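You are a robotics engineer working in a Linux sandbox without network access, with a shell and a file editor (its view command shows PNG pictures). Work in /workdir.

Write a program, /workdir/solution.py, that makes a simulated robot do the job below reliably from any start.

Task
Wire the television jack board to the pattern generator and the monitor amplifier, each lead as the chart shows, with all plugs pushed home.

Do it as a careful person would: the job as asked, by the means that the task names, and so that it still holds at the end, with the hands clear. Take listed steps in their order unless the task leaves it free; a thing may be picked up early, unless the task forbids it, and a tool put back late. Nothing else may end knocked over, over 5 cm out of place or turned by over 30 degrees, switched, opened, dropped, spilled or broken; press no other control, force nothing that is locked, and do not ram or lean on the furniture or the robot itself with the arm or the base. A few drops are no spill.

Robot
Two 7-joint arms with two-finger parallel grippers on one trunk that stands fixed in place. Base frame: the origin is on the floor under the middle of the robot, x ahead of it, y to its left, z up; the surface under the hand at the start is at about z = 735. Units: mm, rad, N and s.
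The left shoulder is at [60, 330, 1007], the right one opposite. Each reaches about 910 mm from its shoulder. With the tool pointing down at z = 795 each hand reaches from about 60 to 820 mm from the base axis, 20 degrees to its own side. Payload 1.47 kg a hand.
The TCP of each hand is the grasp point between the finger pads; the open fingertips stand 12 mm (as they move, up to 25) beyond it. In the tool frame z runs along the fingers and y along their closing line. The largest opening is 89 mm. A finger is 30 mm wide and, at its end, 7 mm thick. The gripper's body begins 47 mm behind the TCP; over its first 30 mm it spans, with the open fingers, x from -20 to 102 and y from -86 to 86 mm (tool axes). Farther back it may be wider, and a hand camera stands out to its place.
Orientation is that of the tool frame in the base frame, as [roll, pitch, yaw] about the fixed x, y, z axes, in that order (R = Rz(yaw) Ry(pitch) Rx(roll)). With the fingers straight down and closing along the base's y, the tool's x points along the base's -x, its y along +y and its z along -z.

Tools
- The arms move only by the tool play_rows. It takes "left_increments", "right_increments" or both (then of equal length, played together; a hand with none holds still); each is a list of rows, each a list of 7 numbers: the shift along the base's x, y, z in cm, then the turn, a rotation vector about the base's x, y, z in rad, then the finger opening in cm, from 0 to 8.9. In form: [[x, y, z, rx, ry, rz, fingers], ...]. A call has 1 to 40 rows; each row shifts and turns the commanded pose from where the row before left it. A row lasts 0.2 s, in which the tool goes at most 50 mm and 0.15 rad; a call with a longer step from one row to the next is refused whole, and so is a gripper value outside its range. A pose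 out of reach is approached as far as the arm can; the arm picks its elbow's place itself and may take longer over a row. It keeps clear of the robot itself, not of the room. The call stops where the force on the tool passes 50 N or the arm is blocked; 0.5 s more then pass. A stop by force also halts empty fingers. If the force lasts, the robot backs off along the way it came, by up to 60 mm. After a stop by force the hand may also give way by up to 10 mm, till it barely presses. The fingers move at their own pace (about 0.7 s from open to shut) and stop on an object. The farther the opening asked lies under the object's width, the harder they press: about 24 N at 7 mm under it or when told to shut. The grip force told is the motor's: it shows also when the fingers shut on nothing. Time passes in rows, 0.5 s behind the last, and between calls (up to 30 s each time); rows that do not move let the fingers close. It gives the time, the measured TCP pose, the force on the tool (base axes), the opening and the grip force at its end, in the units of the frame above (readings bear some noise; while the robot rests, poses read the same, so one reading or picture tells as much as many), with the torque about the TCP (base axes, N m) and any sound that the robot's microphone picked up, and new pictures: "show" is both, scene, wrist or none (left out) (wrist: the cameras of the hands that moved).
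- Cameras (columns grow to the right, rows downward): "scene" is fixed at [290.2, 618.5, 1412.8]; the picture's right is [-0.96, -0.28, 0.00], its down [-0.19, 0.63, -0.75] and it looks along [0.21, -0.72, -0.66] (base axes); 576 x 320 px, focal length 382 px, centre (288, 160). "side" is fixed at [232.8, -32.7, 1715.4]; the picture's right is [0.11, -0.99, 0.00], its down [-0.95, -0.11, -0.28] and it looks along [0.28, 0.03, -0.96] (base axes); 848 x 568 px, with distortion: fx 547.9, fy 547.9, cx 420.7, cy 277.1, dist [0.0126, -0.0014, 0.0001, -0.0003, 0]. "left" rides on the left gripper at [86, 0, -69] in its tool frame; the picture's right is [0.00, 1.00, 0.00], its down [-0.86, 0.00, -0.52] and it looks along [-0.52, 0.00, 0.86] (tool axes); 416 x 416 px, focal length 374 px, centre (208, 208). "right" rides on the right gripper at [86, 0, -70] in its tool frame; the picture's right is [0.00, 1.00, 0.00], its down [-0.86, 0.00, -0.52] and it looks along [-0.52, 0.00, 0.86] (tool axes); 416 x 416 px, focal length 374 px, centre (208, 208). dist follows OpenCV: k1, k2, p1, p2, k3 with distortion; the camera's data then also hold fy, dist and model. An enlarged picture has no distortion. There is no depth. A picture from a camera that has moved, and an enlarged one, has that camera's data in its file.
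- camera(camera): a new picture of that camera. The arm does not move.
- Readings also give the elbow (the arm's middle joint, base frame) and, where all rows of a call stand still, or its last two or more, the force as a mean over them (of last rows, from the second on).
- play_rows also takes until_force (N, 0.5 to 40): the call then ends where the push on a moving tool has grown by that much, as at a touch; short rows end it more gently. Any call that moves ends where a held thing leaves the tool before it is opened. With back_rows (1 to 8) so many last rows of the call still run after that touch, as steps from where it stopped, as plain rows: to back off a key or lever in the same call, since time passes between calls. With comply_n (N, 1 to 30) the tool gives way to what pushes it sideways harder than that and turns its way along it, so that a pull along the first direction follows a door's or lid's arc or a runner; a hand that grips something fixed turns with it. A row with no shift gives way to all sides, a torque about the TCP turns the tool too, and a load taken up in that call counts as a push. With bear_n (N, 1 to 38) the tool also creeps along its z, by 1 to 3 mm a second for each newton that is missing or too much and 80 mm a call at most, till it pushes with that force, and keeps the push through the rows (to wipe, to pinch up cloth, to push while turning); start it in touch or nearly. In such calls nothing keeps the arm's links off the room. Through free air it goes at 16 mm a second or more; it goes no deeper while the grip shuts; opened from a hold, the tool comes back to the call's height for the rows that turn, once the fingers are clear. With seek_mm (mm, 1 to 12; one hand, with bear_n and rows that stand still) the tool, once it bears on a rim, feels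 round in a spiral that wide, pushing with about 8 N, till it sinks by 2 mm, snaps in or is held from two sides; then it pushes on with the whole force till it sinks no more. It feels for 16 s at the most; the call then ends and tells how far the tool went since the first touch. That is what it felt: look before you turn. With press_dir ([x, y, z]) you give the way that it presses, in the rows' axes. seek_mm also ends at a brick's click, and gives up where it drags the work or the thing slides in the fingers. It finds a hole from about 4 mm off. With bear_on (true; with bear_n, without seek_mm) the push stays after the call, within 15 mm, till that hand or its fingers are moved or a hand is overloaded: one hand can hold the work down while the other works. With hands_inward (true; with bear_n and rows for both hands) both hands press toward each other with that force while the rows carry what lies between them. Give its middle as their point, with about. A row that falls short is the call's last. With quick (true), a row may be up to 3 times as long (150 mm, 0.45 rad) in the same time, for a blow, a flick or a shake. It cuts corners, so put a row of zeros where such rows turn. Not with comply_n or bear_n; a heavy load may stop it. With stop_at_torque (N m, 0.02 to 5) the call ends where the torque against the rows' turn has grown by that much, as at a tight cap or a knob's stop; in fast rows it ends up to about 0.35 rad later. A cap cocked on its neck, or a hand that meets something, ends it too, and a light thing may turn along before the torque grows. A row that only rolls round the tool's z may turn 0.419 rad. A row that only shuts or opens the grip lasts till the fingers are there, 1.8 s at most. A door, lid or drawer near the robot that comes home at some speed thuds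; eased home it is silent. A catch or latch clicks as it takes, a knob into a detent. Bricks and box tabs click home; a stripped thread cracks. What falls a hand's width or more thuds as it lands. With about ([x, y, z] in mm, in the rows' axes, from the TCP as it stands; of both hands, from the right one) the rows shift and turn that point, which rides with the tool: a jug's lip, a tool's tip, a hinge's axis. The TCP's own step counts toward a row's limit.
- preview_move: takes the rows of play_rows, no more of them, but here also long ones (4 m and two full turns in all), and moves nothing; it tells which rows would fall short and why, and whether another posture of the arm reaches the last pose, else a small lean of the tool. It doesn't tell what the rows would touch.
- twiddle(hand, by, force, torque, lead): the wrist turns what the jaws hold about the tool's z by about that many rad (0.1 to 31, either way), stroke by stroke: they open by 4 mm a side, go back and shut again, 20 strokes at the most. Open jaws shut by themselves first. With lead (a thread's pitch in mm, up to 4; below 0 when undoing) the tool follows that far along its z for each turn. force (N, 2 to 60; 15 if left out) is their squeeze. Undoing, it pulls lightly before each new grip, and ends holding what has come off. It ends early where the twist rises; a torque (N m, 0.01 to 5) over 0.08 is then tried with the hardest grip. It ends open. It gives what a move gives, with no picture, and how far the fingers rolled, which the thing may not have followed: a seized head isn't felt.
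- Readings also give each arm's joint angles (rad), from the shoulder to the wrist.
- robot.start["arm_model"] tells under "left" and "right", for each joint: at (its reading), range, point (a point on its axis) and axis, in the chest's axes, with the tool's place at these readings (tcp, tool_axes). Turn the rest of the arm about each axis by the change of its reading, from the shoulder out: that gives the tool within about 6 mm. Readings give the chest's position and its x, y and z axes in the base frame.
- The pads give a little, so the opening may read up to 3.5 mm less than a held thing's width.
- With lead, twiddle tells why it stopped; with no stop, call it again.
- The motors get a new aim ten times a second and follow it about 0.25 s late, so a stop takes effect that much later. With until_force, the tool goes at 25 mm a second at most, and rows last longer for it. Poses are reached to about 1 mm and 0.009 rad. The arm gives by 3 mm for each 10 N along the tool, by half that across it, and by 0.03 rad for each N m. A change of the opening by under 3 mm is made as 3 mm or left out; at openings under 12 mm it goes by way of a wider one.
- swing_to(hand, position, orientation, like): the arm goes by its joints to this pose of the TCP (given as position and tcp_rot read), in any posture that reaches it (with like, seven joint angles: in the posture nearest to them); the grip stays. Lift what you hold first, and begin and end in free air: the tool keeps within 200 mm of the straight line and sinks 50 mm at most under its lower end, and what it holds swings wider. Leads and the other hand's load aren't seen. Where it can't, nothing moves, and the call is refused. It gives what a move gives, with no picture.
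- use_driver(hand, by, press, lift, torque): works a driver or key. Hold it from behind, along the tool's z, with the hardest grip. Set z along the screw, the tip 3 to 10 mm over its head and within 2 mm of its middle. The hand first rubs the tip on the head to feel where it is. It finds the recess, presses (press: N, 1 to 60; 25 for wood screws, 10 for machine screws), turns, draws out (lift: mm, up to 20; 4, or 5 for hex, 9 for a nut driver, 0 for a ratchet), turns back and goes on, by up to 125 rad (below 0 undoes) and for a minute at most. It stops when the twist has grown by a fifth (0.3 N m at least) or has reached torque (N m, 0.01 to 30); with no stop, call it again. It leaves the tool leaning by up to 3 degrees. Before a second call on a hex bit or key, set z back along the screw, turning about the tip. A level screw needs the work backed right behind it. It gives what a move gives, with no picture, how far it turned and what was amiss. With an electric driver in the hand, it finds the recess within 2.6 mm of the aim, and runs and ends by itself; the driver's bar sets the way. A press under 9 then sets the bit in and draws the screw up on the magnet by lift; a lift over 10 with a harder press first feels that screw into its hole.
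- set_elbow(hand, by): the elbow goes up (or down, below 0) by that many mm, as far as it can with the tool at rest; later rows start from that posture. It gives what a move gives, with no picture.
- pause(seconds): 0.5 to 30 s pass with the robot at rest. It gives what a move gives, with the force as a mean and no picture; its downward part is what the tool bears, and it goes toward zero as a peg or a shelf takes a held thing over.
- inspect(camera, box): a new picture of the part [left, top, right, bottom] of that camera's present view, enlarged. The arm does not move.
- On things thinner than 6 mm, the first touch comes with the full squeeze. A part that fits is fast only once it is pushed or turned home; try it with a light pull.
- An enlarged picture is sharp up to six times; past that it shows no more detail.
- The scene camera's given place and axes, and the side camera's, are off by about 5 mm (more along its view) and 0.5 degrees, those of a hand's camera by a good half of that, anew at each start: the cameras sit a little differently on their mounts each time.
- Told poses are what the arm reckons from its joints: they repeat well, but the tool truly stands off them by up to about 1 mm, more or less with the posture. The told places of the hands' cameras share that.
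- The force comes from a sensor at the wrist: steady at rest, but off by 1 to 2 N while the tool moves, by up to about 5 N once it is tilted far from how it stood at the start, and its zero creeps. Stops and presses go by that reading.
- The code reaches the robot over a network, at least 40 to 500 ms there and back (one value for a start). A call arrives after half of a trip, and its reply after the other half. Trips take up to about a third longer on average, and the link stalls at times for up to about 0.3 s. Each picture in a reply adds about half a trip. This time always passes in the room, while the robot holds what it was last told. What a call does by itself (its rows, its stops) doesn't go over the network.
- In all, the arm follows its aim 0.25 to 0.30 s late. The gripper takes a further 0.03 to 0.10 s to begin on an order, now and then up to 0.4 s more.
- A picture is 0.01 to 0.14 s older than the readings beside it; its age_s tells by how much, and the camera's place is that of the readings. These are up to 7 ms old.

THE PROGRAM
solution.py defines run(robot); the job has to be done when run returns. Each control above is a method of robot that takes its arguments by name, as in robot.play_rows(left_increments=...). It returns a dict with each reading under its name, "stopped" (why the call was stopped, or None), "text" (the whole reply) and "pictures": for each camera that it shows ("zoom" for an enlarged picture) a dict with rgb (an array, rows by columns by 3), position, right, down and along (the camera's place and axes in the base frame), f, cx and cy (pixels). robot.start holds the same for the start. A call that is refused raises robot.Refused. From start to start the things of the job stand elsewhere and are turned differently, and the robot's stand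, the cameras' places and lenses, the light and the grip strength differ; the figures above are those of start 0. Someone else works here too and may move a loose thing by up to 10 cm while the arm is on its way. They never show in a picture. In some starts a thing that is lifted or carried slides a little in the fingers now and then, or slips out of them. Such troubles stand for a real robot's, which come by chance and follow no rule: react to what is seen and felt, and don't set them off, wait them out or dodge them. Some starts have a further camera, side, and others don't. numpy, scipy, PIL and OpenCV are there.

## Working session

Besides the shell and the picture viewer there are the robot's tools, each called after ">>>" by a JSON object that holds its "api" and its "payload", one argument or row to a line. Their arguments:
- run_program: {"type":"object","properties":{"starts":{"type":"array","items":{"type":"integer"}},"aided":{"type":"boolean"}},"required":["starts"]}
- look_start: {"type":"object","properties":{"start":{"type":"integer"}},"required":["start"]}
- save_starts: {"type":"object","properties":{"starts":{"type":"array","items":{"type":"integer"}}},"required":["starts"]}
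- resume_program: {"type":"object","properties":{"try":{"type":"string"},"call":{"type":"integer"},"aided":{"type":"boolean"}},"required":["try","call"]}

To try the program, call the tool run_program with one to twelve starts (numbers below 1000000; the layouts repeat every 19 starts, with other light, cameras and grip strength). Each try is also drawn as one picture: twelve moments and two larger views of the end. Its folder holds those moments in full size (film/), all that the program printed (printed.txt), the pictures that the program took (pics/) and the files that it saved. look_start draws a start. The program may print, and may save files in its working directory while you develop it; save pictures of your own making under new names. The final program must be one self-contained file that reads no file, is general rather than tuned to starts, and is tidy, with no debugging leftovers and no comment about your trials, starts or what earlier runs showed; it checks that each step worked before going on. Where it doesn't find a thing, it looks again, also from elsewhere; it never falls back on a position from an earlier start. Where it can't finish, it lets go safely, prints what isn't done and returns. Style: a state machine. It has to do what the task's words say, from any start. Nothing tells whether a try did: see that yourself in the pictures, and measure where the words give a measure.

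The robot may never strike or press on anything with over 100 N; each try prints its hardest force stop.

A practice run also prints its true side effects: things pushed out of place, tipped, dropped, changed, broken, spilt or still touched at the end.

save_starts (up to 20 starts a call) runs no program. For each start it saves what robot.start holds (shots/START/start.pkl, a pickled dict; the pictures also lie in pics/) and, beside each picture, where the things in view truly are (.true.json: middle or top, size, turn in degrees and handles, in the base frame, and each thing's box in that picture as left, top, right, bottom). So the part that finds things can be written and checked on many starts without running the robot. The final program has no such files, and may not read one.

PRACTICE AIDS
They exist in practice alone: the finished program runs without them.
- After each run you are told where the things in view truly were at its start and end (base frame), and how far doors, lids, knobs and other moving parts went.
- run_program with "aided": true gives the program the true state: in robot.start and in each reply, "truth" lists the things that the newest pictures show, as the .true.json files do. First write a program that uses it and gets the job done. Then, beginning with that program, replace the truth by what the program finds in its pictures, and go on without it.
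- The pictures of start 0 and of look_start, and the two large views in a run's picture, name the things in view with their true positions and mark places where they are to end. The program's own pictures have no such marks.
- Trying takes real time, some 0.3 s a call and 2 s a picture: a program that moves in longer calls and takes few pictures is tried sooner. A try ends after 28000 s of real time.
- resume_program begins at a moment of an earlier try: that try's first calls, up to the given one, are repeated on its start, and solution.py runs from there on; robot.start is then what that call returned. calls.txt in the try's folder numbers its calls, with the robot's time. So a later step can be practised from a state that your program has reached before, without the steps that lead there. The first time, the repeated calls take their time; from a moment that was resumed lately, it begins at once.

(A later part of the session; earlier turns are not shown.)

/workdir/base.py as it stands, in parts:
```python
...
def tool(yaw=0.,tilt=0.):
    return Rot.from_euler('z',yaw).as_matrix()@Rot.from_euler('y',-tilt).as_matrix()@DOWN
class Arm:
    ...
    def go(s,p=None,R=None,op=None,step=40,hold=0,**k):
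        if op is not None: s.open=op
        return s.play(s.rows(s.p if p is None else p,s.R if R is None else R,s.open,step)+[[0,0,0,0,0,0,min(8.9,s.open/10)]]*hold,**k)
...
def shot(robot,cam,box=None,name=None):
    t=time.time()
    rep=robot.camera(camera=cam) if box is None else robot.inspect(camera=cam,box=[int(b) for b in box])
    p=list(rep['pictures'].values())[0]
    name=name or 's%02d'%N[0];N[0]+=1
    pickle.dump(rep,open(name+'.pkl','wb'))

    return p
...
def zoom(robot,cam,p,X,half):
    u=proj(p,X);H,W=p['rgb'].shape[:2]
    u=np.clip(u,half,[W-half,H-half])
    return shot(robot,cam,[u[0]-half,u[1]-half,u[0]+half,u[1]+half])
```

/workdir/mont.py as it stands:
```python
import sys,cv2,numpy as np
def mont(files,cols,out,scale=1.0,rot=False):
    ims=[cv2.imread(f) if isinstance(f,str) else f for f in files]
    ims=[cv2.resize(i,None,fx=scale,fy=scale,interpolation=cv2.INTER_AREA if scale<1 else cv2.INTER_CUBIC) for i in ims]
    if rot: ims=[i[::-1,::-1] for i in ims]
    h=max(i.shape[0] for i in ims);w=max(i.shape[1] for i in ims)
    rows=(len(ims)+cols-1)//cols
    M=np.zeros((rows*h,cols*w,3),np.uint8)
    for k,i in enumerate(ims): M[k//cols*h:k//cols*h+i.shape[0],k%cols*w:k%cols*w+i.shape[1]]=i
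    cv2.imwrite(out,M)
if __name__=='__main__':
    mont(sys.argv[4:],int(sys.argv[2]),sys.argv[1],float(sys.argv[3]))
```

>>> {"api": "run_program", "payload": {
  "starts": [0,2,5],
  "aided": true
}}

```text
start 0: the program ran to its end; ended at 93 s after 100 calls; force stops 0; side effects: none; picture: runs/003_start0/film.png
truly, at the start (base frame, mm): yellow patch lead middle [398.0, 142.0, 748.0]; yellow patch plug middle [523.0, 164.0, 752.0], turned -90.0 degrees; yellow patch plug middle [523.0, 120.0, 752.0], turned -90.0 degrees; white patch lead middle [398.0, -182.0, 748.0]; white patch plug middle [522.0, -160.0, 752.0], turned -90.0 degrees; white patch plug middle [522.0, -204.0, 752.0], turned -90.0 degrees; red patch lead middle [398.0, 250.0, 748.0]; red patch plug middle [523.0, 272.0, 752.0], turned -90.0 degrees; red patch plug middle [523.0, 228.0, 752.0], turned -90.0 degrees; green patch lead middle [398.0, -74.0, 748.0]; green patch plug middle [522.0, -52.0, 752.0], turned -90.0 degrees; green patch plug middle [522.0, -96.0, 752.0], turned -90.0 degrees; grey patch lead middle [398.0, 34.0, 748.0]; grey patch plug middle [523.0, 56.0, 752.0], turned -90.0 degrees; grey patch plug middle [522.0, 12.0, 752.0], turned -90.0 degrees; blue patch lead middle [398.0, -290.0, 748.0]
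truly, at the end (base frame, mm): yellow patch lead middle [398.0, 142.0, 748.0]; yellow patch plug middle [523.0, 164.0, 752.0], turned -90.0 degrees; yellow patch plug middle [523.0, 120.0, 752.0], turned -90.0 degrees; white patch lead middle [398.0, -182.0, 748.0]; white patch plug middle [522.0, -160.0, 752.0], turned -90.0 degrees; white patch plug middle [522.0, -204.0, 752.0], turned -90.0 degrees; red patch lead middle [398.0, 250.0, 748.0]; red patch plug middle [523.0, 272.0, 752.0], turned -90.0 degrees; red patch plug middle [523.0, 228.0, 752.0], turned -90.0 degrees; green patch lead middle [398.0, -74.0, 748.0]; green patch plug middle [522.0, -52.0, 752.0], turned -90.0 degrees; green patch plug middle [522.0, -96.0, 752.0], turned -90.0 degrees; grey patch lead middle [398.0, 34.0, 748.0]; grey patch plug middle [523.0, 56.0, 752.0], turned -90.0 degrees; grey patch plug middle [522.0, 12.0, 752.0], turned -90.0 degrees; blue patch lead middle [398.0, -290.0, 748.0]
ht t=51.7 (0.7s) [399.6, -204.9, 900.3] [-3.14, 0.002, 3.14] F [0.2, 0.2, 0.4] T [-0.03, 0.03, -0.01] w 59.8 0.0 None {}
right t=54.1 (0.8s) [399.6, -204.9, 900.3] [-3.14, 0.002, 3.14] F [0.1, 0.1, 0.2] T [-0.02, 0.02, -0.01] w 34.6 0.1 None {}
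right t=56.2 (0.7s) [399.6, -204.9, 900.3] [-3.14, 0.002, 3.14] F [0.0, 0.3, 0.3] T [-0.04, 0.0, -0.01] w 12.9 0.2 None {}
right t=58.8 (1.0s) [560.3, -204.9, 849.7] [3.141, 0.497, -3.138] F [-0.2, 0.0, 0.2] T [-0.02, 0.0, -0.01] w 88.9 0.1 None {}
right t=61.2 (1.1s) [560.4, -205.0, 850.6] [-3.138, 0.4, -2.541] F [-0.1, 0.0, 0.1] T [0.0, -0.01, 0.0] w 88.9 0.1 None {}
right t=64.3 (1.6s) [560.7, -204.9, 849.1] [3.135, 0.4, 2.536] F [0.4, 0.4, 0.0] T [-0.06, 0.06, -0.04] w 88.9 0.0 None {}
right t=66.5 (1.0s) [549.5, -205.0, 899.8] [3.138, 0.101, 2.15] F [0.2, -0.4, 0.2] T [0.04, 0.02, -0.02] w 88.9 0.2 None {}
right t=71.0 (2.2s) [550.0, -205.3, 899.6] [-3.136, 0.103, -2.244] F [0.2, 0.2, 0.2] T [-0.04, 0.02, -0.01] w 88.9 0.0 None {}
right t=73.7 (1.1s) [559.9, -204.6, 879.3] [-3.14, -0.152, 3.138] F [0.2, 0.1, 0.3] T [-0.02, 0.02, -0.01] w 88.9 0.0 None {}
right t=75.6 (0.8s) [549.7, -205.3, 799.9] [3.138, 0.3, 3.139] F [0.3, -0.2, 0.2] T [0.03, 0.05, 0.01] w 88.9 0.1 None {}
right t=77.4 (0.8s) [559.7, -205.0, 815.0] [3.142, -0.005, -3.138] F [-0.1, 0.0, 0.0] T [-0.02, -0.02, -0.02] w 88.9 0.1 None {}
right t=78.7 (0.5s) [559.6, -180.0, 815.4] [-3.14, 0.003, -3.14] F [0.4, -0.1, 0.3] T [-0.01, 0.05, -0.02] w 88.9 0.0 None {}
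right t=80.2 (0.7s) [559.9, -229.9, 815.3] [3.142, 0.005, 3.141] F [-0.2, 0.3, 0.1] T [-0.06, -0.04, -0.01] w 88.9 0.1 None {}
right t=81.8 (0.7s) [570.6, -204.8, 850.2] [-3.14, -0.002, -3.14] F [0.4, -0.3, -0.1] T [0.03, 0.06, -0.01] w 88.9 0.0 None {}
right t=83.3 (0.6s) [529.9, -205.2, 800.1] [3.133, 0.002, 3.137] F [0.1, 0.0, -0.1] T [0.0, 0.02, -0.01] w 88.9 0.1 None {}
right t=85.3 (0.8s) [560.0, -69.8, 829.4] [-3.135, 0.299, -3.138] F [0.6, -0.8, 0.1] T [0.09, 0.07, 0.03] w 88.9 0.2 None {}
right t=87.0 (0.7s) [560.1, -44.9, 815.0] [3.138, -0.004, 3.136] F [-0.2, -0.1, 0.1] T [0.02, -0.03, 0.0] w 88.9 0.1 None {}
right t=88.5 (0.7s) [559.2, -96.0, 814.8] [-3.142, 0.0, -3.136] F [0.2, 0.0, -0.1] T [-0.01, 0.03, 0.0] w 88.9 0.0 None {}
right t=90.1 (0.6s) [570.6, -68.8, 850.4] [-3.135, 0.004, 3.138] F [-0.2, -0.2, 0.0] T [0.02, -0.03, -0.01] w 88.9 0.1 None {}
right t=92.5 (1.0s) [434.4, -160.7, 1063.3] [3.136, 0.002, -3.14] F [-0.2, -0.1, -0.1] T [0.01, -0.02, 0.01] w 88.9 0.0 None {}

start 2: the program ran to its end; ended at 126 s after 100 calls; force stops 0; side effects: none; picture: runs/003_start2/film.png
truly, at the start (base frame, mm): yellow patch lead middle [498.0, 192.0, 748.0]; yellow patch plug middle [623.0, 214.0, 752.0], turned -90.0 degrees; yellow patch plug middle [623.0, 170.0, 752.0], turned -90.0 degrees; white patch lead middle [498.0, -132.0, 748.0]; white patch plug middle [622.0, -110.0, 752.0], turned -90.0 degrees; white patch plug middle [622.0, -154.0, 752.0], turned -90.0 degrees; red patch lead middle [498.0, 300.0, 748.0]; red patch plug middle [623.0, 322.0, 752.0], turned -90.0 degrees; red patch plug middle [623.0, 278.0, 752.0], turned -90.0 degrees; green patch lead middle [498.0, -24.0, 748.0]; green patch plug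 middle [622.0, -2.0, 752.0], turned -90.0 degrees; green patch plug middle [622.0, -46.0, 752.0], turned -90.0 degrees; grey patch lead middle [498.0, 84.0, 748.0]; grey patch plug middle [623.0, 106.0, 752.0], turned -90.0 degrees; grey patch plug middle [623.0, 62.0, 752.0], turned -90.0 degrees; blue patch lead middle [498.0, -240.0, 748.0]
truly, at the end (base frame, mm): yellow patch lead middle [498.0, 192.0, 748.0]; yellow patch plug middle [623.0, 214.0, 752.0], turned -90.0 degrees; yellow patch plug middle [623.0, 170.0, 752.0], turned -90.0 degrees; white patch lead middle [498.0, -132.0, 748.0]; white patch plug middle [622.0, -110.0, 752.0], turned -90.0 degrees; white patch plug middle [622.0, -154.0, 752.0], turned -90.0 degrees; red patch lead middle [498.0, 300.0, 748.0]; red patch plug middle [623.0, 322.0, 752.0], turned -90.0 degrees; red patch plug middle [623.0, 278.0, 752.0], turned -90.0 degrees; green patch lead middle [498.0, -24.0, 748.0]; green patch plug middle [622.0, -2.0, 752.0], turned -90.0 degrees; green patch plug middle [622.0, -46.0, 752.0], turned -90.0 degrees; grey patch lead middle [498.0, 84.0, 748.0]; grey patch plug middle [623.0, 106.0, 752.0], turned -90.0 degrees; grey patch plug middle [623.0, 62.0, 752.0], turned -90.0 degrees; blue patch lead middle [498.0, -240.0, 748.0]
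8.8 0.1 None {}
right t=68.4 (0.8s) [500.4, -154.4, 900.6] [3.141, 0.002, 3.14] F [0.0, 0.1, -0.1] T [-0.02, 0.01, 0.0] w 60.1 0.1 None {}
right t=72.0 (1.0s) [500.4, -154.4, 900.6] [3.141, 0.002, 3.14] F [0.0, 0.1, -0.1] T [-0.02, 0.01, 0.0] w 34.6 0.1 None {}
right t=75.6 (0.9s) [500.4, -154.4, 900.6] [3.141, 0.002, 3.14] F [0.1, 0.0, 0.0] T [-0.01, 0.02, 0.0] w 12.9 0.1 None {}
right t=79.6 (1.0s) [659.1, -155.5, 849.7] [-3.14, 0.497, -3.142] F [0.1, 0.0, -0.3] T [0.02, -0.04, -0.02] w 88.8 0.0 None {}
right t=82.6 (1.3s) [660.0, -155.4, 850.0] [3.138, 0.4, -2.543] F [0.1, -0.3, -0.1] T [0.06, -0.01, 0.01] w 88.8 0.0 None {}
right t=86.4 (1.4s) [660.3, -155.1, 849.1] [-3.14, 0.4, 2.545] F [0.6, 0.0, -0.3] T [0.01, 0.03, -0.02] w 88.8 0.0 None {}
right t=89.2 (1.1s) [649.9, -154.4, 900.4] [-3.141, 0.1, 2.143] F [0.2, 0.1, -0.3] T [-0.03, 0.04, 0.0] w 88.8 0.2 None {}
right t=94.8 (2.4s) [649.8, -153.4, 900.4] [-3.136, 0.1, -2.297] F [0.3, -0.3, -0.2] T [0.03, 0.05, 0.0] w 88.8 0.0 None {}
right t=99.0 (1.6s) [660.2, -156.7, 880.6] [3.136, -0.152, -3.14] F [0.0, 0.0, 0.0] T [-0.02, 0.02, -0.01] w 88.8 0.1 None {}
right t=101.7 (1.0s) [649.8, -154.9, 800.2] [-3.14, 0.3, 3.14] F [0.0, -0.1, -0.1] T [0.03, -0.02, 0.0] w 88.8 0.1 None {}
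right t=104.0 (0.9s) [660.0, -154.8, 814.2] [-3.142, -0.002, 3.14] F [0.0, -0.1, 0.1] T [0.01, 0.01, -0.01] w 88.8 0.0 None {}
right t=106.0 (0.6s) [659.5, -129.4, 815.6] [-3.14, 0.0, 3.142] F [-0.1, -0.3, 0.1] T [0.04, -0.01, 0.0] w 88.8 0.1 None {}
right t=108.2 (0.8s) [660.2, -180.6, 814.4] [3.135, 0.003, -3.14] F [0.0, -0.1, 0.1] T [0.01, 0.02, 0.0] w 88.8 0.2 None {}
right t=110.4 (0.9s) [670.0, -154.5, 850.6] [-3.14, 0.0, 3.142] F [0.1, -0.3, -0.1] T [0.03, 0.01, 0.0] w 88.8 0.2 None {}
right t=112.7 (0.9s) [630.2, -155.3, 799.6] [-3.14, 0.0, -3.14] F [0.2, 0.2, -0.4] T [-0.04, 0.03, 0.0] w 88.8 0.1 None {}
right t=115.3 (1.1s) [659.3, -19.5, 830.4] [3.142, 0.302, 3.14] F [0.3, -0.1, 0.0] T [0.04, 0.02, 0.0] w 88.8 0.0 None {}
right t=117.6 (0.9s) [660.6, 4.9, 814.5] [3.138, 0.002, 3.138] F [0.4, -0.2, -0.1] T [0.03, 0.05, 0.0] w 88.8 0.0 None {}
right t=119.8 (0.8s) [659.4, -45.7, 814.5] [-3.136, 0.0, -3.141] F [0.3, 0.1, 0.0] T [-0.03, 0.05, 0.0] w 88.8 0.1 None {}
right t=122.1 (1.0s) [669.8, -20.2, 851.3] [3.136, -0.005, -3.135] F [-0.1, 0.1, 0.1] T [-0.01, -0.02, -0.01] w 88.8 0.0 None {}
right t=125.5 (1.6s) [439.5, -147.2, 1064.5] [-3.14, 0.007, 3.138] F [0.1, 0.0, -0.2] T [-0.01, 0.03, -0.01] w 88.8 0.1 None {}

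start 5: the program ran to its end; ended at 117 s after 100 calls; force stops 0; side effects: none; picture: runs/003_start5/film.png
truly, at the start (base frame, mm): yellow patch lead middle [348.0, 242.0, 748.0]; yellow patch plug middle [472.0, 264.0, 752.0], turned -90.0 degrees; yellow patch plug middle [472.0, 220.0, 752.0], turned -90.0 degrees; white patch lead middle [348.0, -82.0, 748.0]; white patch plug middle [472.0, -60.0, 752.0], turned -90.0 degrees; white patch plug middle [472.0, -104.0, 752.0], turned -90.0 degrees; red patch lead middle [348.0, 350.0, 748.0]; red patch plug middle [472.0, 372.0, 752.0], turned -90.0 degrees; red patch plug middle [472.0, 328.0, 752.0], turned -90.0 degrees; green patch lead middle [348.0, 26.0, 748.0]; green patch plug middle [472.0, 48.0, 752.0], turned -90.0 degrees; green patch plug middle [472.0, 4.0, 752.0], turned -90.0 degrees; grey patch lead middle [348.0, 134.0, 748.0]; grey patch plug middle [472.0, 156.0, 752.0], turned -90.0 degrees; grey patch plug middle [472.0, 112.0, 752.0], turned -90.0 degrees; blue patch lead middle [348.0, -190.0, 748.0]
truly, at the end (base frame, mm): yellow patch lead middle [348.0, 242.0, 748.0]; yellow patch plug middle [472.0, 264.0, 752.0], turned -90.0 degrees; yellow patch plug middle [472.0, 220.0, 752.0], turned -90.0 degrees; white patch lead middle [348.0, -82.0, 748.0]; white patch plug middle [472.0, -60.0, 752.0], turned -90.0 degrees; white patch plug middle [472.0, -104.0, 752.0], turned -90.0 degrees; red patch lead middle [348.0, 350.0, 748.0]; red patch plug middle [472.0, 372.0, 752.0], turned -90.0 degrees; red patch plug middle [472.0, 328.0, 752.0], turned -90.0 degrees; green patch lead middle [348.0, 26.0, 748.0]; green patch plug middle [472.0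, 48.0, 752.0], turned -90.0 degrees; green patch plug middle [472.0, 4.0, 752.0], turned -90.0 degrees; grey patch lead middle [348.0, 134.0, 748.0]; grey patch plug middle [472.0, 156.0, 752.0], turned -90.0 degrees; grey patch plug middle [472.0, 112.0, 752.0], turned -90.0 degrees; blue patch lead middle [348.0, -190.0, 748.0]
}
right t=66.2 (0.9s) [350.2, -105.5, 899.7] [3.141, 0.0, 3.141] F [0.0, 0.3, -0.2] T [-0.05, 0.0, 0.0] w 59.9 0.1 None {}
right t=69.5 (0.9s) [350.2, -105.5, 899.7] [3.141, 0.0, 3.141] F [0.1, 0.4, -0.3] T [-0.06, 0.02, 0.0] w 34.7 0.0 None {}
right t=72.7 (0.9s) [350.2, -105.5, 899.7] [3.141, 0.0, 3.141] F [0.1, 0.4, -0.4] T [-0.06, 0.01, 0.0] w 12.8 0.0 None {}
right t=76.2 (1.1s) [510.2, -103.7, 850.2] [3.14, 0.501, -3.139] F [-0.1, -0.2, 0.9] T [0.03, 0.05, 0.01] w 88.4 0.0 None {}
right t=79.2 (1.2s) [510.1, -106.0, 850.9] [-3.138, 0.398, -2.548] F [0.1, -1.1, 0.2] T [0.14, 0.03, 0.06] w 88.4 0.0 None {}
right t=82.7 (1.5s) [509.8, -104.5, 849.2] [3.14, 0.4, 2.546] F [-0.6, 0.9, 1.0] T [-0.1, -0.03, -0.03] w 88.4 0.1 None {}
right t=85.3 (1.0s) [500.5, -104.8, 900.8] [3.141, 0.103, 2.143] F [0.1, 0.3, 0.5] T [-0.05, 0.01, 0.0] w 88.4 0.0 None {}
right t=90.1 (2.1s) [500.2, -105.0, 900.4] [-3.138, 0.102, -2.243] F [0.2, 0.1, -0.1] T [-0.02, 0.02, -0.01] w 88.4 0.0 None {}
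right t=93.3 (1.2s) [509.5, -105.1, 880.5] [3.14, -0.154, 3.138] F [0.2, 0.0, -0.8] T [-0.01, 0.04, 0.0] w 88.4 0.1 None {}
right t=95.7 (0.9s) [500.8, -105.2, 800.7] [3.14, 0.302, -3.135] F [-0.4, -0.3, 0.8] T [0.04, -0.02, 0.01] w 88.4 0.1 None {}
right t=97.9 (0.9s) [509.8, -104.4, 814.6] [-3.14, -0.004, 3.141] F [0.2, 0.4, -0.4] T [-0.07, 0.03, -0.01] w 88.4 0.1 None {}
right t=99.7 (0.6s) [509.2, -80.1, 814.2] [-3.14, -0.004, 3.141] F [0.1, 0.1, -0.4] T [-0.02, 0.01, 0.0] w 88.4 0.1 None {}
right t=101.6 (0.7s) [510.5, -130.8, 815.7] [3.14, 0.005, 3.141] F [0.2, 0.3, -0.2] T [-0.05, 0.02, 0.0] w 88.4 0.1 None {}
right t=103.7 (1.0s) [519.5, -104.3, 850.0] [3.141, -0.002, -3.141] F [-0.1, 0.0, -0.4] T [-0.01, -0.02, 0.0] w 88.4 0.2 None {}
right t=105.7 (0.8s) [480.0, -105.5, 799.5] [3.141, -0.002, -3.141] F [0.0, 0.2, 0.0] T [-0.03, -0.01, -0.01] w 88.4 0.1 None {}
right t=108.1 (1.0s) [510.7, 30.3, 830.4] [-3.138, 0.305, 3.136] F [-0.3, -0.3, 0.2] T [0.05, -0.04, 0.01] w 88.4 0.0 None {}
right t=110.2 (1.0s) [510.1, 54.9, 815.2] [3.141, 0.002, -3.14] F [0.4, 0.1, 0.1] T [-0.03, 0.06, -0.01] w 88.4 0.1 None {}
right t=112.2 (0.7s) [509.7, 4.6, 814.5] [3.14, 0.002, -3.14] F [0.3, 0.2, -0.1] T [-0.04, 0.04, 0.0] w 88.4 0.2 None {}
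right t=114.2 (0.9s) [519.4, 30.4, 850.0] [-3.138, -0.005, -3.14] F [0.0, 0.4, -0.4] T [-0.05, 0.0, 0.0] w 88.4 0.0 None {}
right t=116.9 (1.1s) [442.8, -134.9, 1052.4] [3.137, 0.007, -3.141] F [-0.3, 0.5, 0.1] T [-0.06, -0.04, -0.01] w 88.4 0.1 None {}
```

```bash
cd /workdir; python3 -c "
from mont import *
import pickle
def L(f): return list(pickle.load(open(f,'rb'))['pictures'].values())[0]
def g(i): return (255*(i[...,::-1]/255.)**0.6).astype(np.uint8)
d='runs/003_start2/'
mont([g(L(d+x+'.pkl')['rgb']) for x in 'left_f89 left_f60 left_f35 left_f13 right_f35 right_f35b right_f35a right_f60a'.split()],4,'v/a.png',1,True)
mont([L(d+x+'.pkl')['rgb'][...,::-1] for x in 'left_v06 left_v07 left_v10 left_v13 right_v06 right_v07 right_v10 right_v12'.split()],4,'v/b.png',1,True)
print(pickle.load(open(d+'left_v00.pkl','rb'))['text'])
"
```

```text
taken
```

View /workdir/v/a.png

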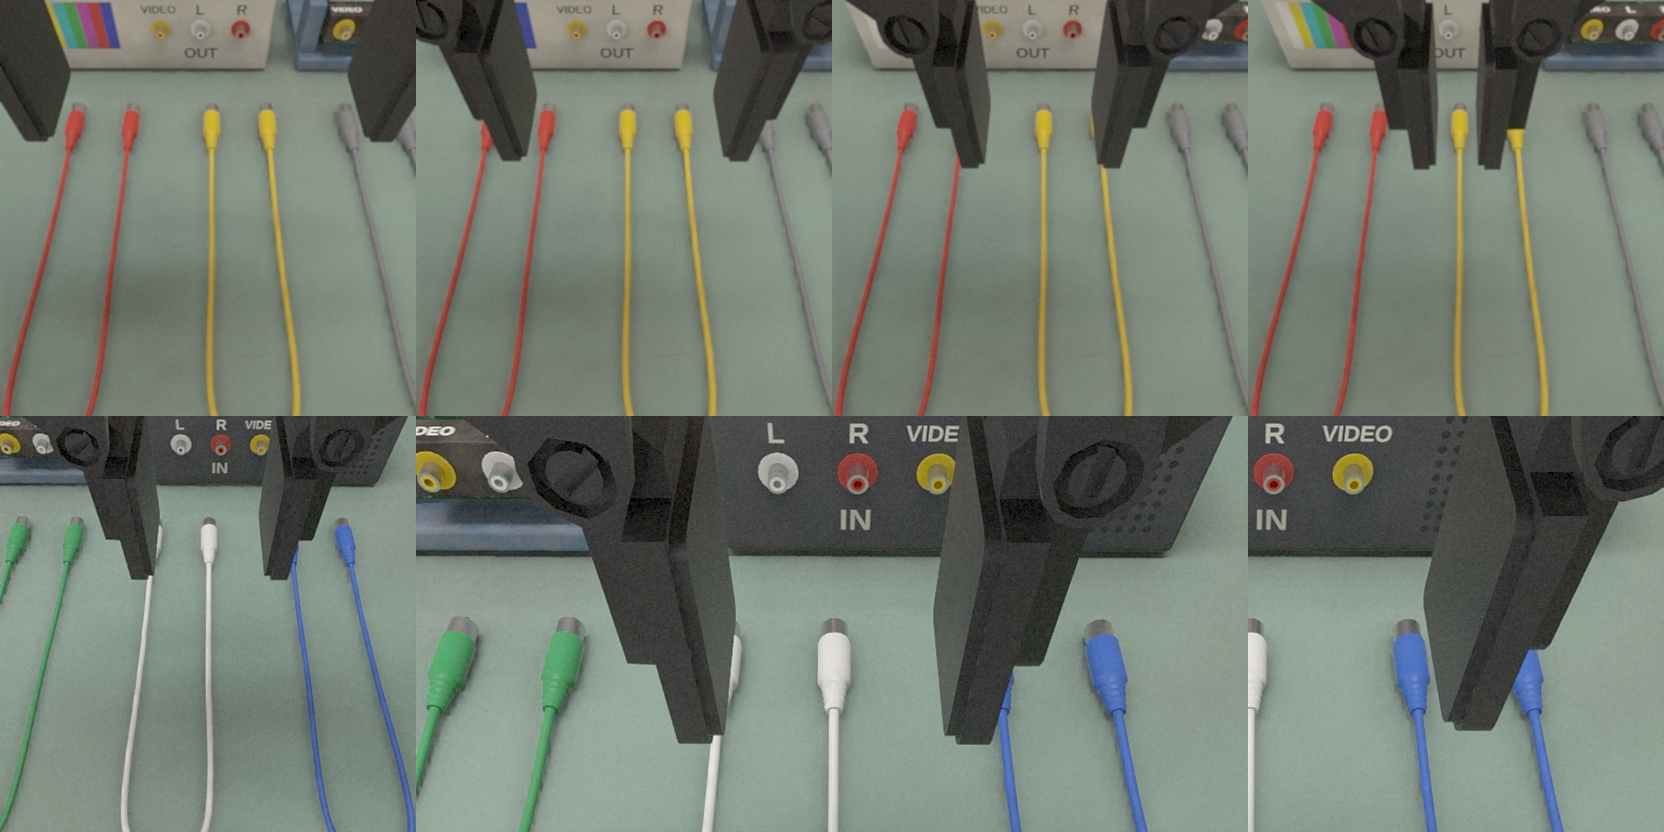

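View /workdir/v/b.png

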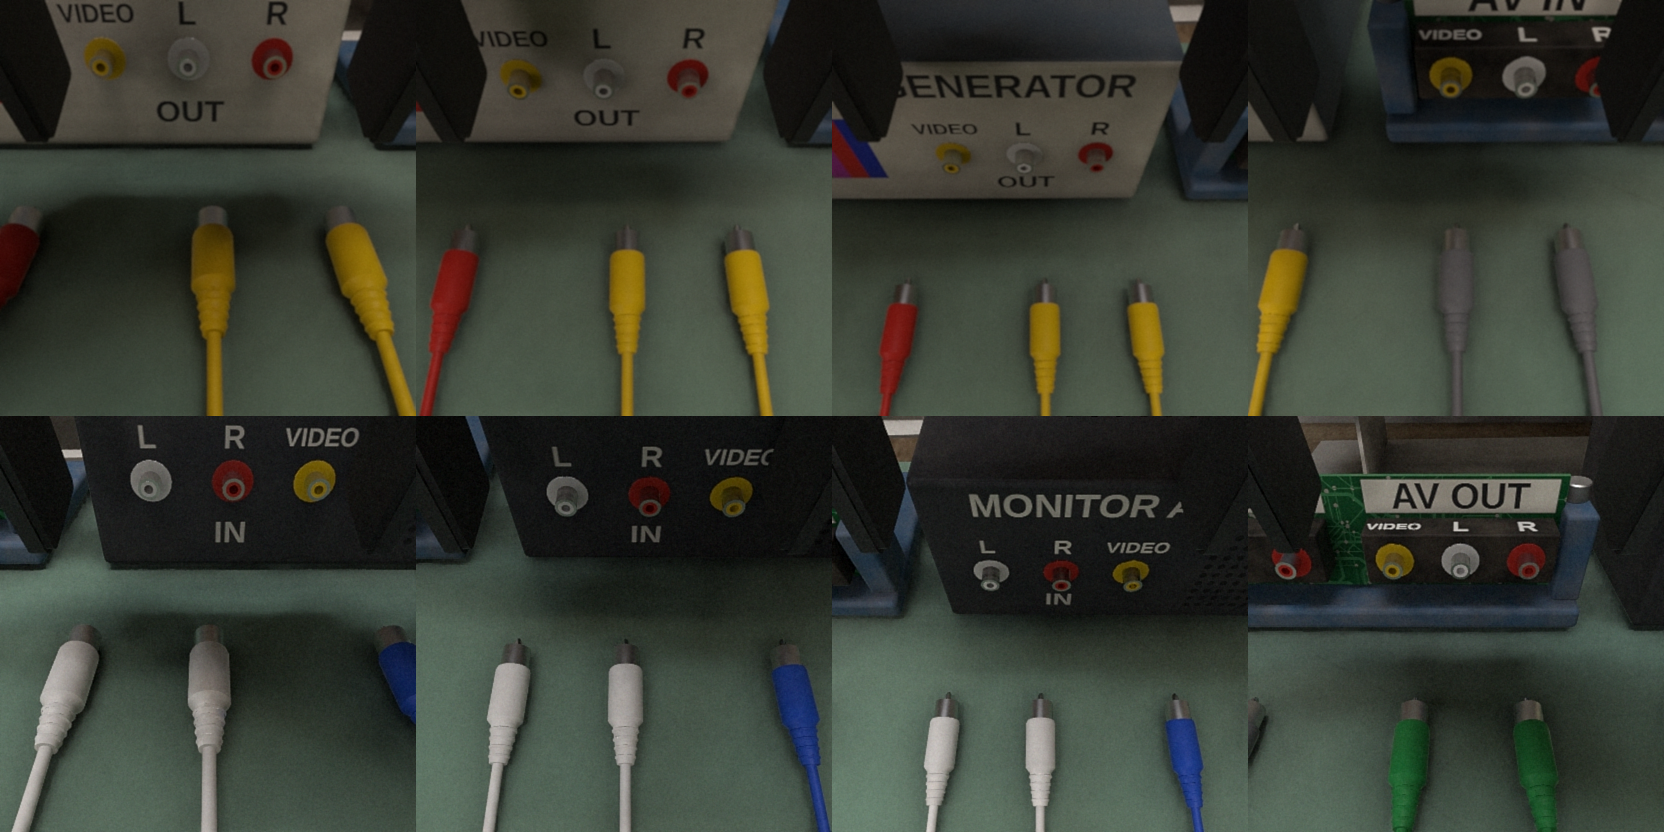

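```bash
cd /workdir; cat > dev.py <<'E'
import numpy as np,cv2,pickle
from scipy.spatial.transform import Rotation as Rot
from mont import mont
np.set_printoptions(precision=2,suppress=True,linewidth=180)
def L(f): return list(pickle.load(open(f,'rb'))['pictures'].values())[0]
def ray(p,u,v):
    d=p['along']+p['right']*(u-p['cx'])/p['f']+p['down']*(v-p['cy'])/p['f'];return d/np.linalg.norm(d)
def tri(obs):
    A=np.zeros((3,3));b=np.zeros(3)
    for p,u,v in obs:
        d=ray(p,u,v);M=np.eye(3)-np.outer(d,d);A+=M;b+=M@p['position']
    return np.linalg.solve(A,b)
def proj(p,X):
    d=np.array(X)-p['position'];z=d@p['along']
    return np.stack([p['cx']+p['f']*(d@p['right'])/z,p['cy']+p['f']*(d@p['down'])/z],-1)
E
python3 -c "
from dev import *
for s in range(8):
    d=pickle.load(open('shots/%d/start.pkl'%s,'rb'))
    for h in ('left','right'):
        p=d['pictures'][h];R=Rot.from_euler('xyz',d[h+'_tcp_rot']).as_matrix()
        print(h,R.T@(p['position']-d[h+'_position']),100*R.T@p['along'],100*R.T@p['right'],end=' ')
    print()
for s in (0,2,5):
  for h in ('left','right'):
   for vs in ((0,6,7,8,9,10),(12,13,14,15)):
    out=[]
    for col in 'ry':
        obs=[]
        for v in vs:
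            p=L('runs/003_start%d/%s_v%02d.pkl'%(s,h,v));i=cv2.GaussianBlur(p['rgb'],(0,0),1).astype(float)
            r,g,b=i.transpose(2,0,1)
            m=((r>2*g)&(r>2*b)&(r>35)) if col=='r' else ((r>2*b)&(g>2*b)&(g>.6*r)&(r>g)&(r>40))
            n,l,st,c=cv2.connectedComponentsWithStats(m.astype(np.uint8))
            k=[j for j in range(1,n) if st[j,4]>100 and c[j,1]>(170 if v==0 else 225) and .9<st[j,2]/st[j,3]<2 and 25<st[j,2]<50]
            if not k: continue
            j=min(k,key=lambda j:abs(c[j,0]-208))
            obs.append((p,st[j,0]+st[j,2]/2,st[j,1]+st[j,3],st[j,2]))
        X=tri([o[:3] for o in obs]);out.append((X,np.array([o[3]*((X-o[0]['position'])@o[0]['along']+4)/373.6 for o in obs]).mean().round(1),np.abs([proj(o[0],X)-o[1:3] for o in obs]).max().round(1)))
    print(s,h,out)
"
```

```text
left [ 85.64   0.98 -68.53] [-51.74  -0.21  85.58] [ -0.21 100.     0.12] right [ 86.56  -0.25 -69.37] [-51.76  -0.06  85.56] [ -0.12 100.     0.  ] 
left [ 85.34  -0.01 -69.63] [-51.83   0.14  85.52] [  0.09 100.    -0.11] right [ 86.5    0.22 -69.4 ] [-51.72   0.03  85.59] [ -0.16 100.    -0.13] 
left [ 86.86   0.54 -70.17] [-51.8    0.01  85.53] [  0.13 100.     0.07] right [ 86.    -0.24 -69.3 ] [-51.76   0.03  85.56] [  0.01 100.    -0.03] 
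left [ 85.64   0.36 -69.83] [-51.84   0.06  85.52] [ -0.07 100.    -0.11] right [ 86.64   0.13 -69.23] [-51.84   0.09  85.52] [  0.07 100.    -0.05] 
left [ 85.46  -0.26 -70.17] [-51.64  -0.08  85.63] [ -0.06 100.     0.06] right [ 86.3    0.39 -69.1 ] [-51.73  -0.16  85.58] [ -0.09 100.     0.14] 
left [ 85.56  -0.3  -69.87] [-51.63  -0.09  85.64] [  0.01 100.     0.1 ] right [ 86.1    0.09 -69.4 ] [-51.55  -0.05  85.69] [  0.06 100.     0.1 ] 
left [ 86.7    0.49 -70.2 ] [-51.69  -0.01  85.6 ] [  0.02 100.     0.02] right [ 86.2   -0.23 -69.5 ] [-51.82   0.04  85.53] [  0.1  100.     0.01] 
left [ 86.7   -0.32 -70.1 ] [-51.68  -0.17  85.61] [ -0.06 100.     0.17] right [ 85.7   -0.02 -69.6 ] [-51.64  -0.07  85.64] [  0.05 100.     0.12] 
0 left [(array([594.86, 144.56, 789.94]), np.float64(14.1), np.float64(8.5)), (array([592.87, 204.56, 791.5 ]), np.float64(15.1), np.float64(3.3))]
0 left [(array([591.59,   5.54, 792.86]), np.float64(16.1), np.float64(3.5)), (array([482.13,  32.77, 881.09]), np.float64(1.8), np.float64(1890.3))]
0 right [(array([ 592.7 , -213.85,  796.27]), np.float64(16.9), np.float64(1.9)), (array([ 591.75, -245.12,  797.13]), np.float64(17.4), np.float64(1.9))]
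0 right [(array([481.22, -71.89, 881.43]), np.float64(1.9), np.float64(1686.2)), (array([591.56, -43.42, 797.19]), np.float64(17.0), np.float64(0.7))]
2 left [(array([693.01, 191.36, 794.63]), np.float64(14.8), np.float64(4.8)), (array([691.46, 253.41, 795.65]), np.float64(15.6), np.float64(1.7))]
2 left [(array([691.5 ,  52.42, 796.61]), np.float64(16.8), np.float64(1.3)), (array([579.  ,  82.31, 884.09]), np.float64(1.6), np.float64(2762.1))]
2 right [(array([ 692.82, -164.27,  794.26]), np.float64(16.2), np.float64(5.8)), (array([ 691.49, -194.8 ,  795.5 ]), np.float64(16.5), np.float64(5.7))]
2 right [(array([580.45, -22.39, 882.33]), np.float64(1.7), np.float64(2367.2)), (array([694.39,   5.45, 793.11]), np.float64(16.7), np.float64(2.1))]
5 left [(array([546.8 , 242.84, 796.61]), np.float64(15.0), np.float64(7.2)), (array([545.39, 304.39, 797.46]), np.float64(15.9), np.float64(2.2))]
5 left [(array([546.42, 103.63, 797.98]), np.float64(16.6), np.float64(2.1)), (array([430.84, 131.66, 883.57]), np.float64(1.6), np.float64(2627.9))]
5 right [(array([ 544.07, -114.65,  795.56]), np.float64(16.0), np.float64(4.1)), (array([ 542.39, -145.13,  796.71]), np.float64(16.1), np.float64(2.6))]
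5 right [(array([431.2 ,  28.36, 881.68]), np.float64(1.8), np.float64(1636.8)), (array([544.46,  55.14, 795.34]), np.float64(16.3), np.float64(1.8))]
```

```bash
cd /workdir; python3 - <<'E'
s=open('base.py').read()
s=s.replace("DOWN=np","_f=[None]\ndef print(*a):\n    if _f[0] is None: _f[0]=open('log.txt','w')\n    _f[0].write(' '.join(str(x) for x in a)+'\\n');_f[0].flush()\nDOWN=np",1)
open('base.py','w').write(s)
E
cat base.py > solution.py; cat >> solution.py <<'E'
def run(robot):
    L=Arm(robot,'left');R=Arm(robot,'right')
    L.go([555,164,850],tool(0,-.5),89,hold=1)
    p=shot(robot,'left',None,'top')
    zoom(robot,'left',p,[523,164,752],55)
    L.go([555,175,790],tool(0,0),89,hold=1)
    p=shot(robot,'left',None,'a')
    zoom(robot,'left',p,[523,164,752],70)
    L.go([545,175,810],tool(0,0),89,hold=1)
    p=shot(robot,'left',None,'b')
    for y in (145,175,205): zoom(robot,'left',p,[587,y,789],35)
    L.go([560,160,830],tool(1.0,0.1),89,hold=1)
    p=shot(robot,'left',None,'c')
    for y in (145,175,205): zoom(robot,'left',p,[587,y,789],35)
    L.go([545,35,810],tool(0,0),89,hold=1)
    p=shot(robot,'left',None,'d')
    for y in (5,35,65): zoom(robot,'left',p,[587,y,789],35)
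    L.go([480,100,850],tool(0,0),13,hold=2)
    R.go([480,-100,900],tool(1.57,0.6),89)
    p=shot(robot,'right',None,'e')
    zoom(robot,'right',p,[480,100,860],70)
    L.go([480,100,850],tool(-1.57,0),20,hold=2)
    p=shot(robot,'right',None,'f')
    zoom(robot,'right',p,[480,100,860],70)
E
```

```text
(no output)
```

>>> {"api": "run_program", "payload": {
  "starts": [0]
}}

```text
start 0: the program ran to its end; ended at 24 s after 28 calls; force stops 0; side effects: none; picture: runs/004_start0/film.png
truly, at the start (base frame, mm): yellow patch lead middle [398.0, 142.0, 748.0]; yellow patch plug middle [523.0, 164.0, 752.0], turned -90.0 degrees; yellow patch plug middle [523.0, 120.0, 752.0], turned -90.0 degrees; white patch lead middle [398.0, -182.0, 748.0]; white patch plug middle [522.0, -160.0, 752.0], turned -90.0 degrees; white patch plug middle [522.0, -204.0, 752.0], turned -90.0 degrees; red patch lead middle [398.0, 250.0, 748.0]; red patch plug middle [523.0, 272.0, 752.0], turned -90.0 degrees; red patch plug middle [523.0, 228.0, 752.0], turned -90.0 degrees; green patch lead middle [398.0, -74.0, 748.0]; green patch plug middle [522.0, -52.0, 752.0], turned -90.0 degrees; green patch plug middle [522.0, -96.0, 752.0], turned -90.0 degrees; grey patch lead middle [398.0, 34.0, 748.0]; grey patch plug middle [523.0, 56.0, 752.0], turned -90.0 degrees; grey patch plug middle [522.0, 12.0, 752.0], turned -90.0 degrees; blue patch lead middle [398.0, -290.0, 748.0]
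truly, at the end (base frame, mm): yellow patch lead middle [398.0, 142.0, 748.0]; yellow patch plug middle [523.0, 164.0, 752.0], turned -90.0 degrees; yellow patch plug middle [523.0, 120.0, 752.0], turned -90.0 degrees; white patch lead middle [398.0, -182.0, 748.0]; white patch plug middle [522.0, -160.0, 752.0], turned -90.0 degrees; white patch plug middle [522.0, -204.0, 752.0], turned -90.0 degrees; red patch lead middle [398.0, 250.0, 748.0]; red patch plug middle [523.0, 272.0, 752.0], turned -90.0 degrees; red patch plug middle [523.0, 228.0, 752.0], turned -90.0 degrees; green patch lead middle [398.0, -74.0, 748.0]; green patch plug middle [522.0, -52.0, 752.0], turned -90.0 degrees; green patch plug middle [522.0, -96.0, 752.0], turned -90.0 degrees; grey patch lead middle [398.0, 34.0, 748.0]; grey patch plug middle [523.0, 56.0, 752.0], turned -90.0 degrees; grey patch plug middle [522.0, 12.0, 752.0], turned -90.0 degrees; blue patch lead middle [398.0, -290.0, 748.0]
```

```bash
cd /workdir; cat runs/004_start0/log.txt | cut -c1-200 | tail -3; python3 -c "
from dev import *
d='runs/004_start0/'
def g(i): return (255*(i[...,::-1]/255.)**0.7).astype(np.uint8)
mont([g(L(d+x+'.pkl')['rgb']) for x in 's01 s05 s06 s07 s09 s10 s13 s15 e s17 f s19'.split()],4,'v/a.png',1,True)
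"
```

```text
left t=16.2 (0.9s) [479.4, 99.8, 850.5] [-3.137, 0.004, -3.14] F [0.1, 0.3, -0.1] T [-0.04, 0.02, 0.0] w 12.2 0.1 None {}
right t=19.9 (2.2s) [469.2, -115.6, 938.5] [3.046, 0.471, -1.978] F [0.0, -0.7, -0.3] T [0.06, -0.01, -0.01] w 88.9 0.0 None {}
left t=23.8 (1.7s) [480.9, 100.3, 850.8] [3.14, -0.001, 1.873] F [0.0, 0.0, -0.3] T [0.0, 0.0, 0.0] w 19.6 0.0 None {}
```

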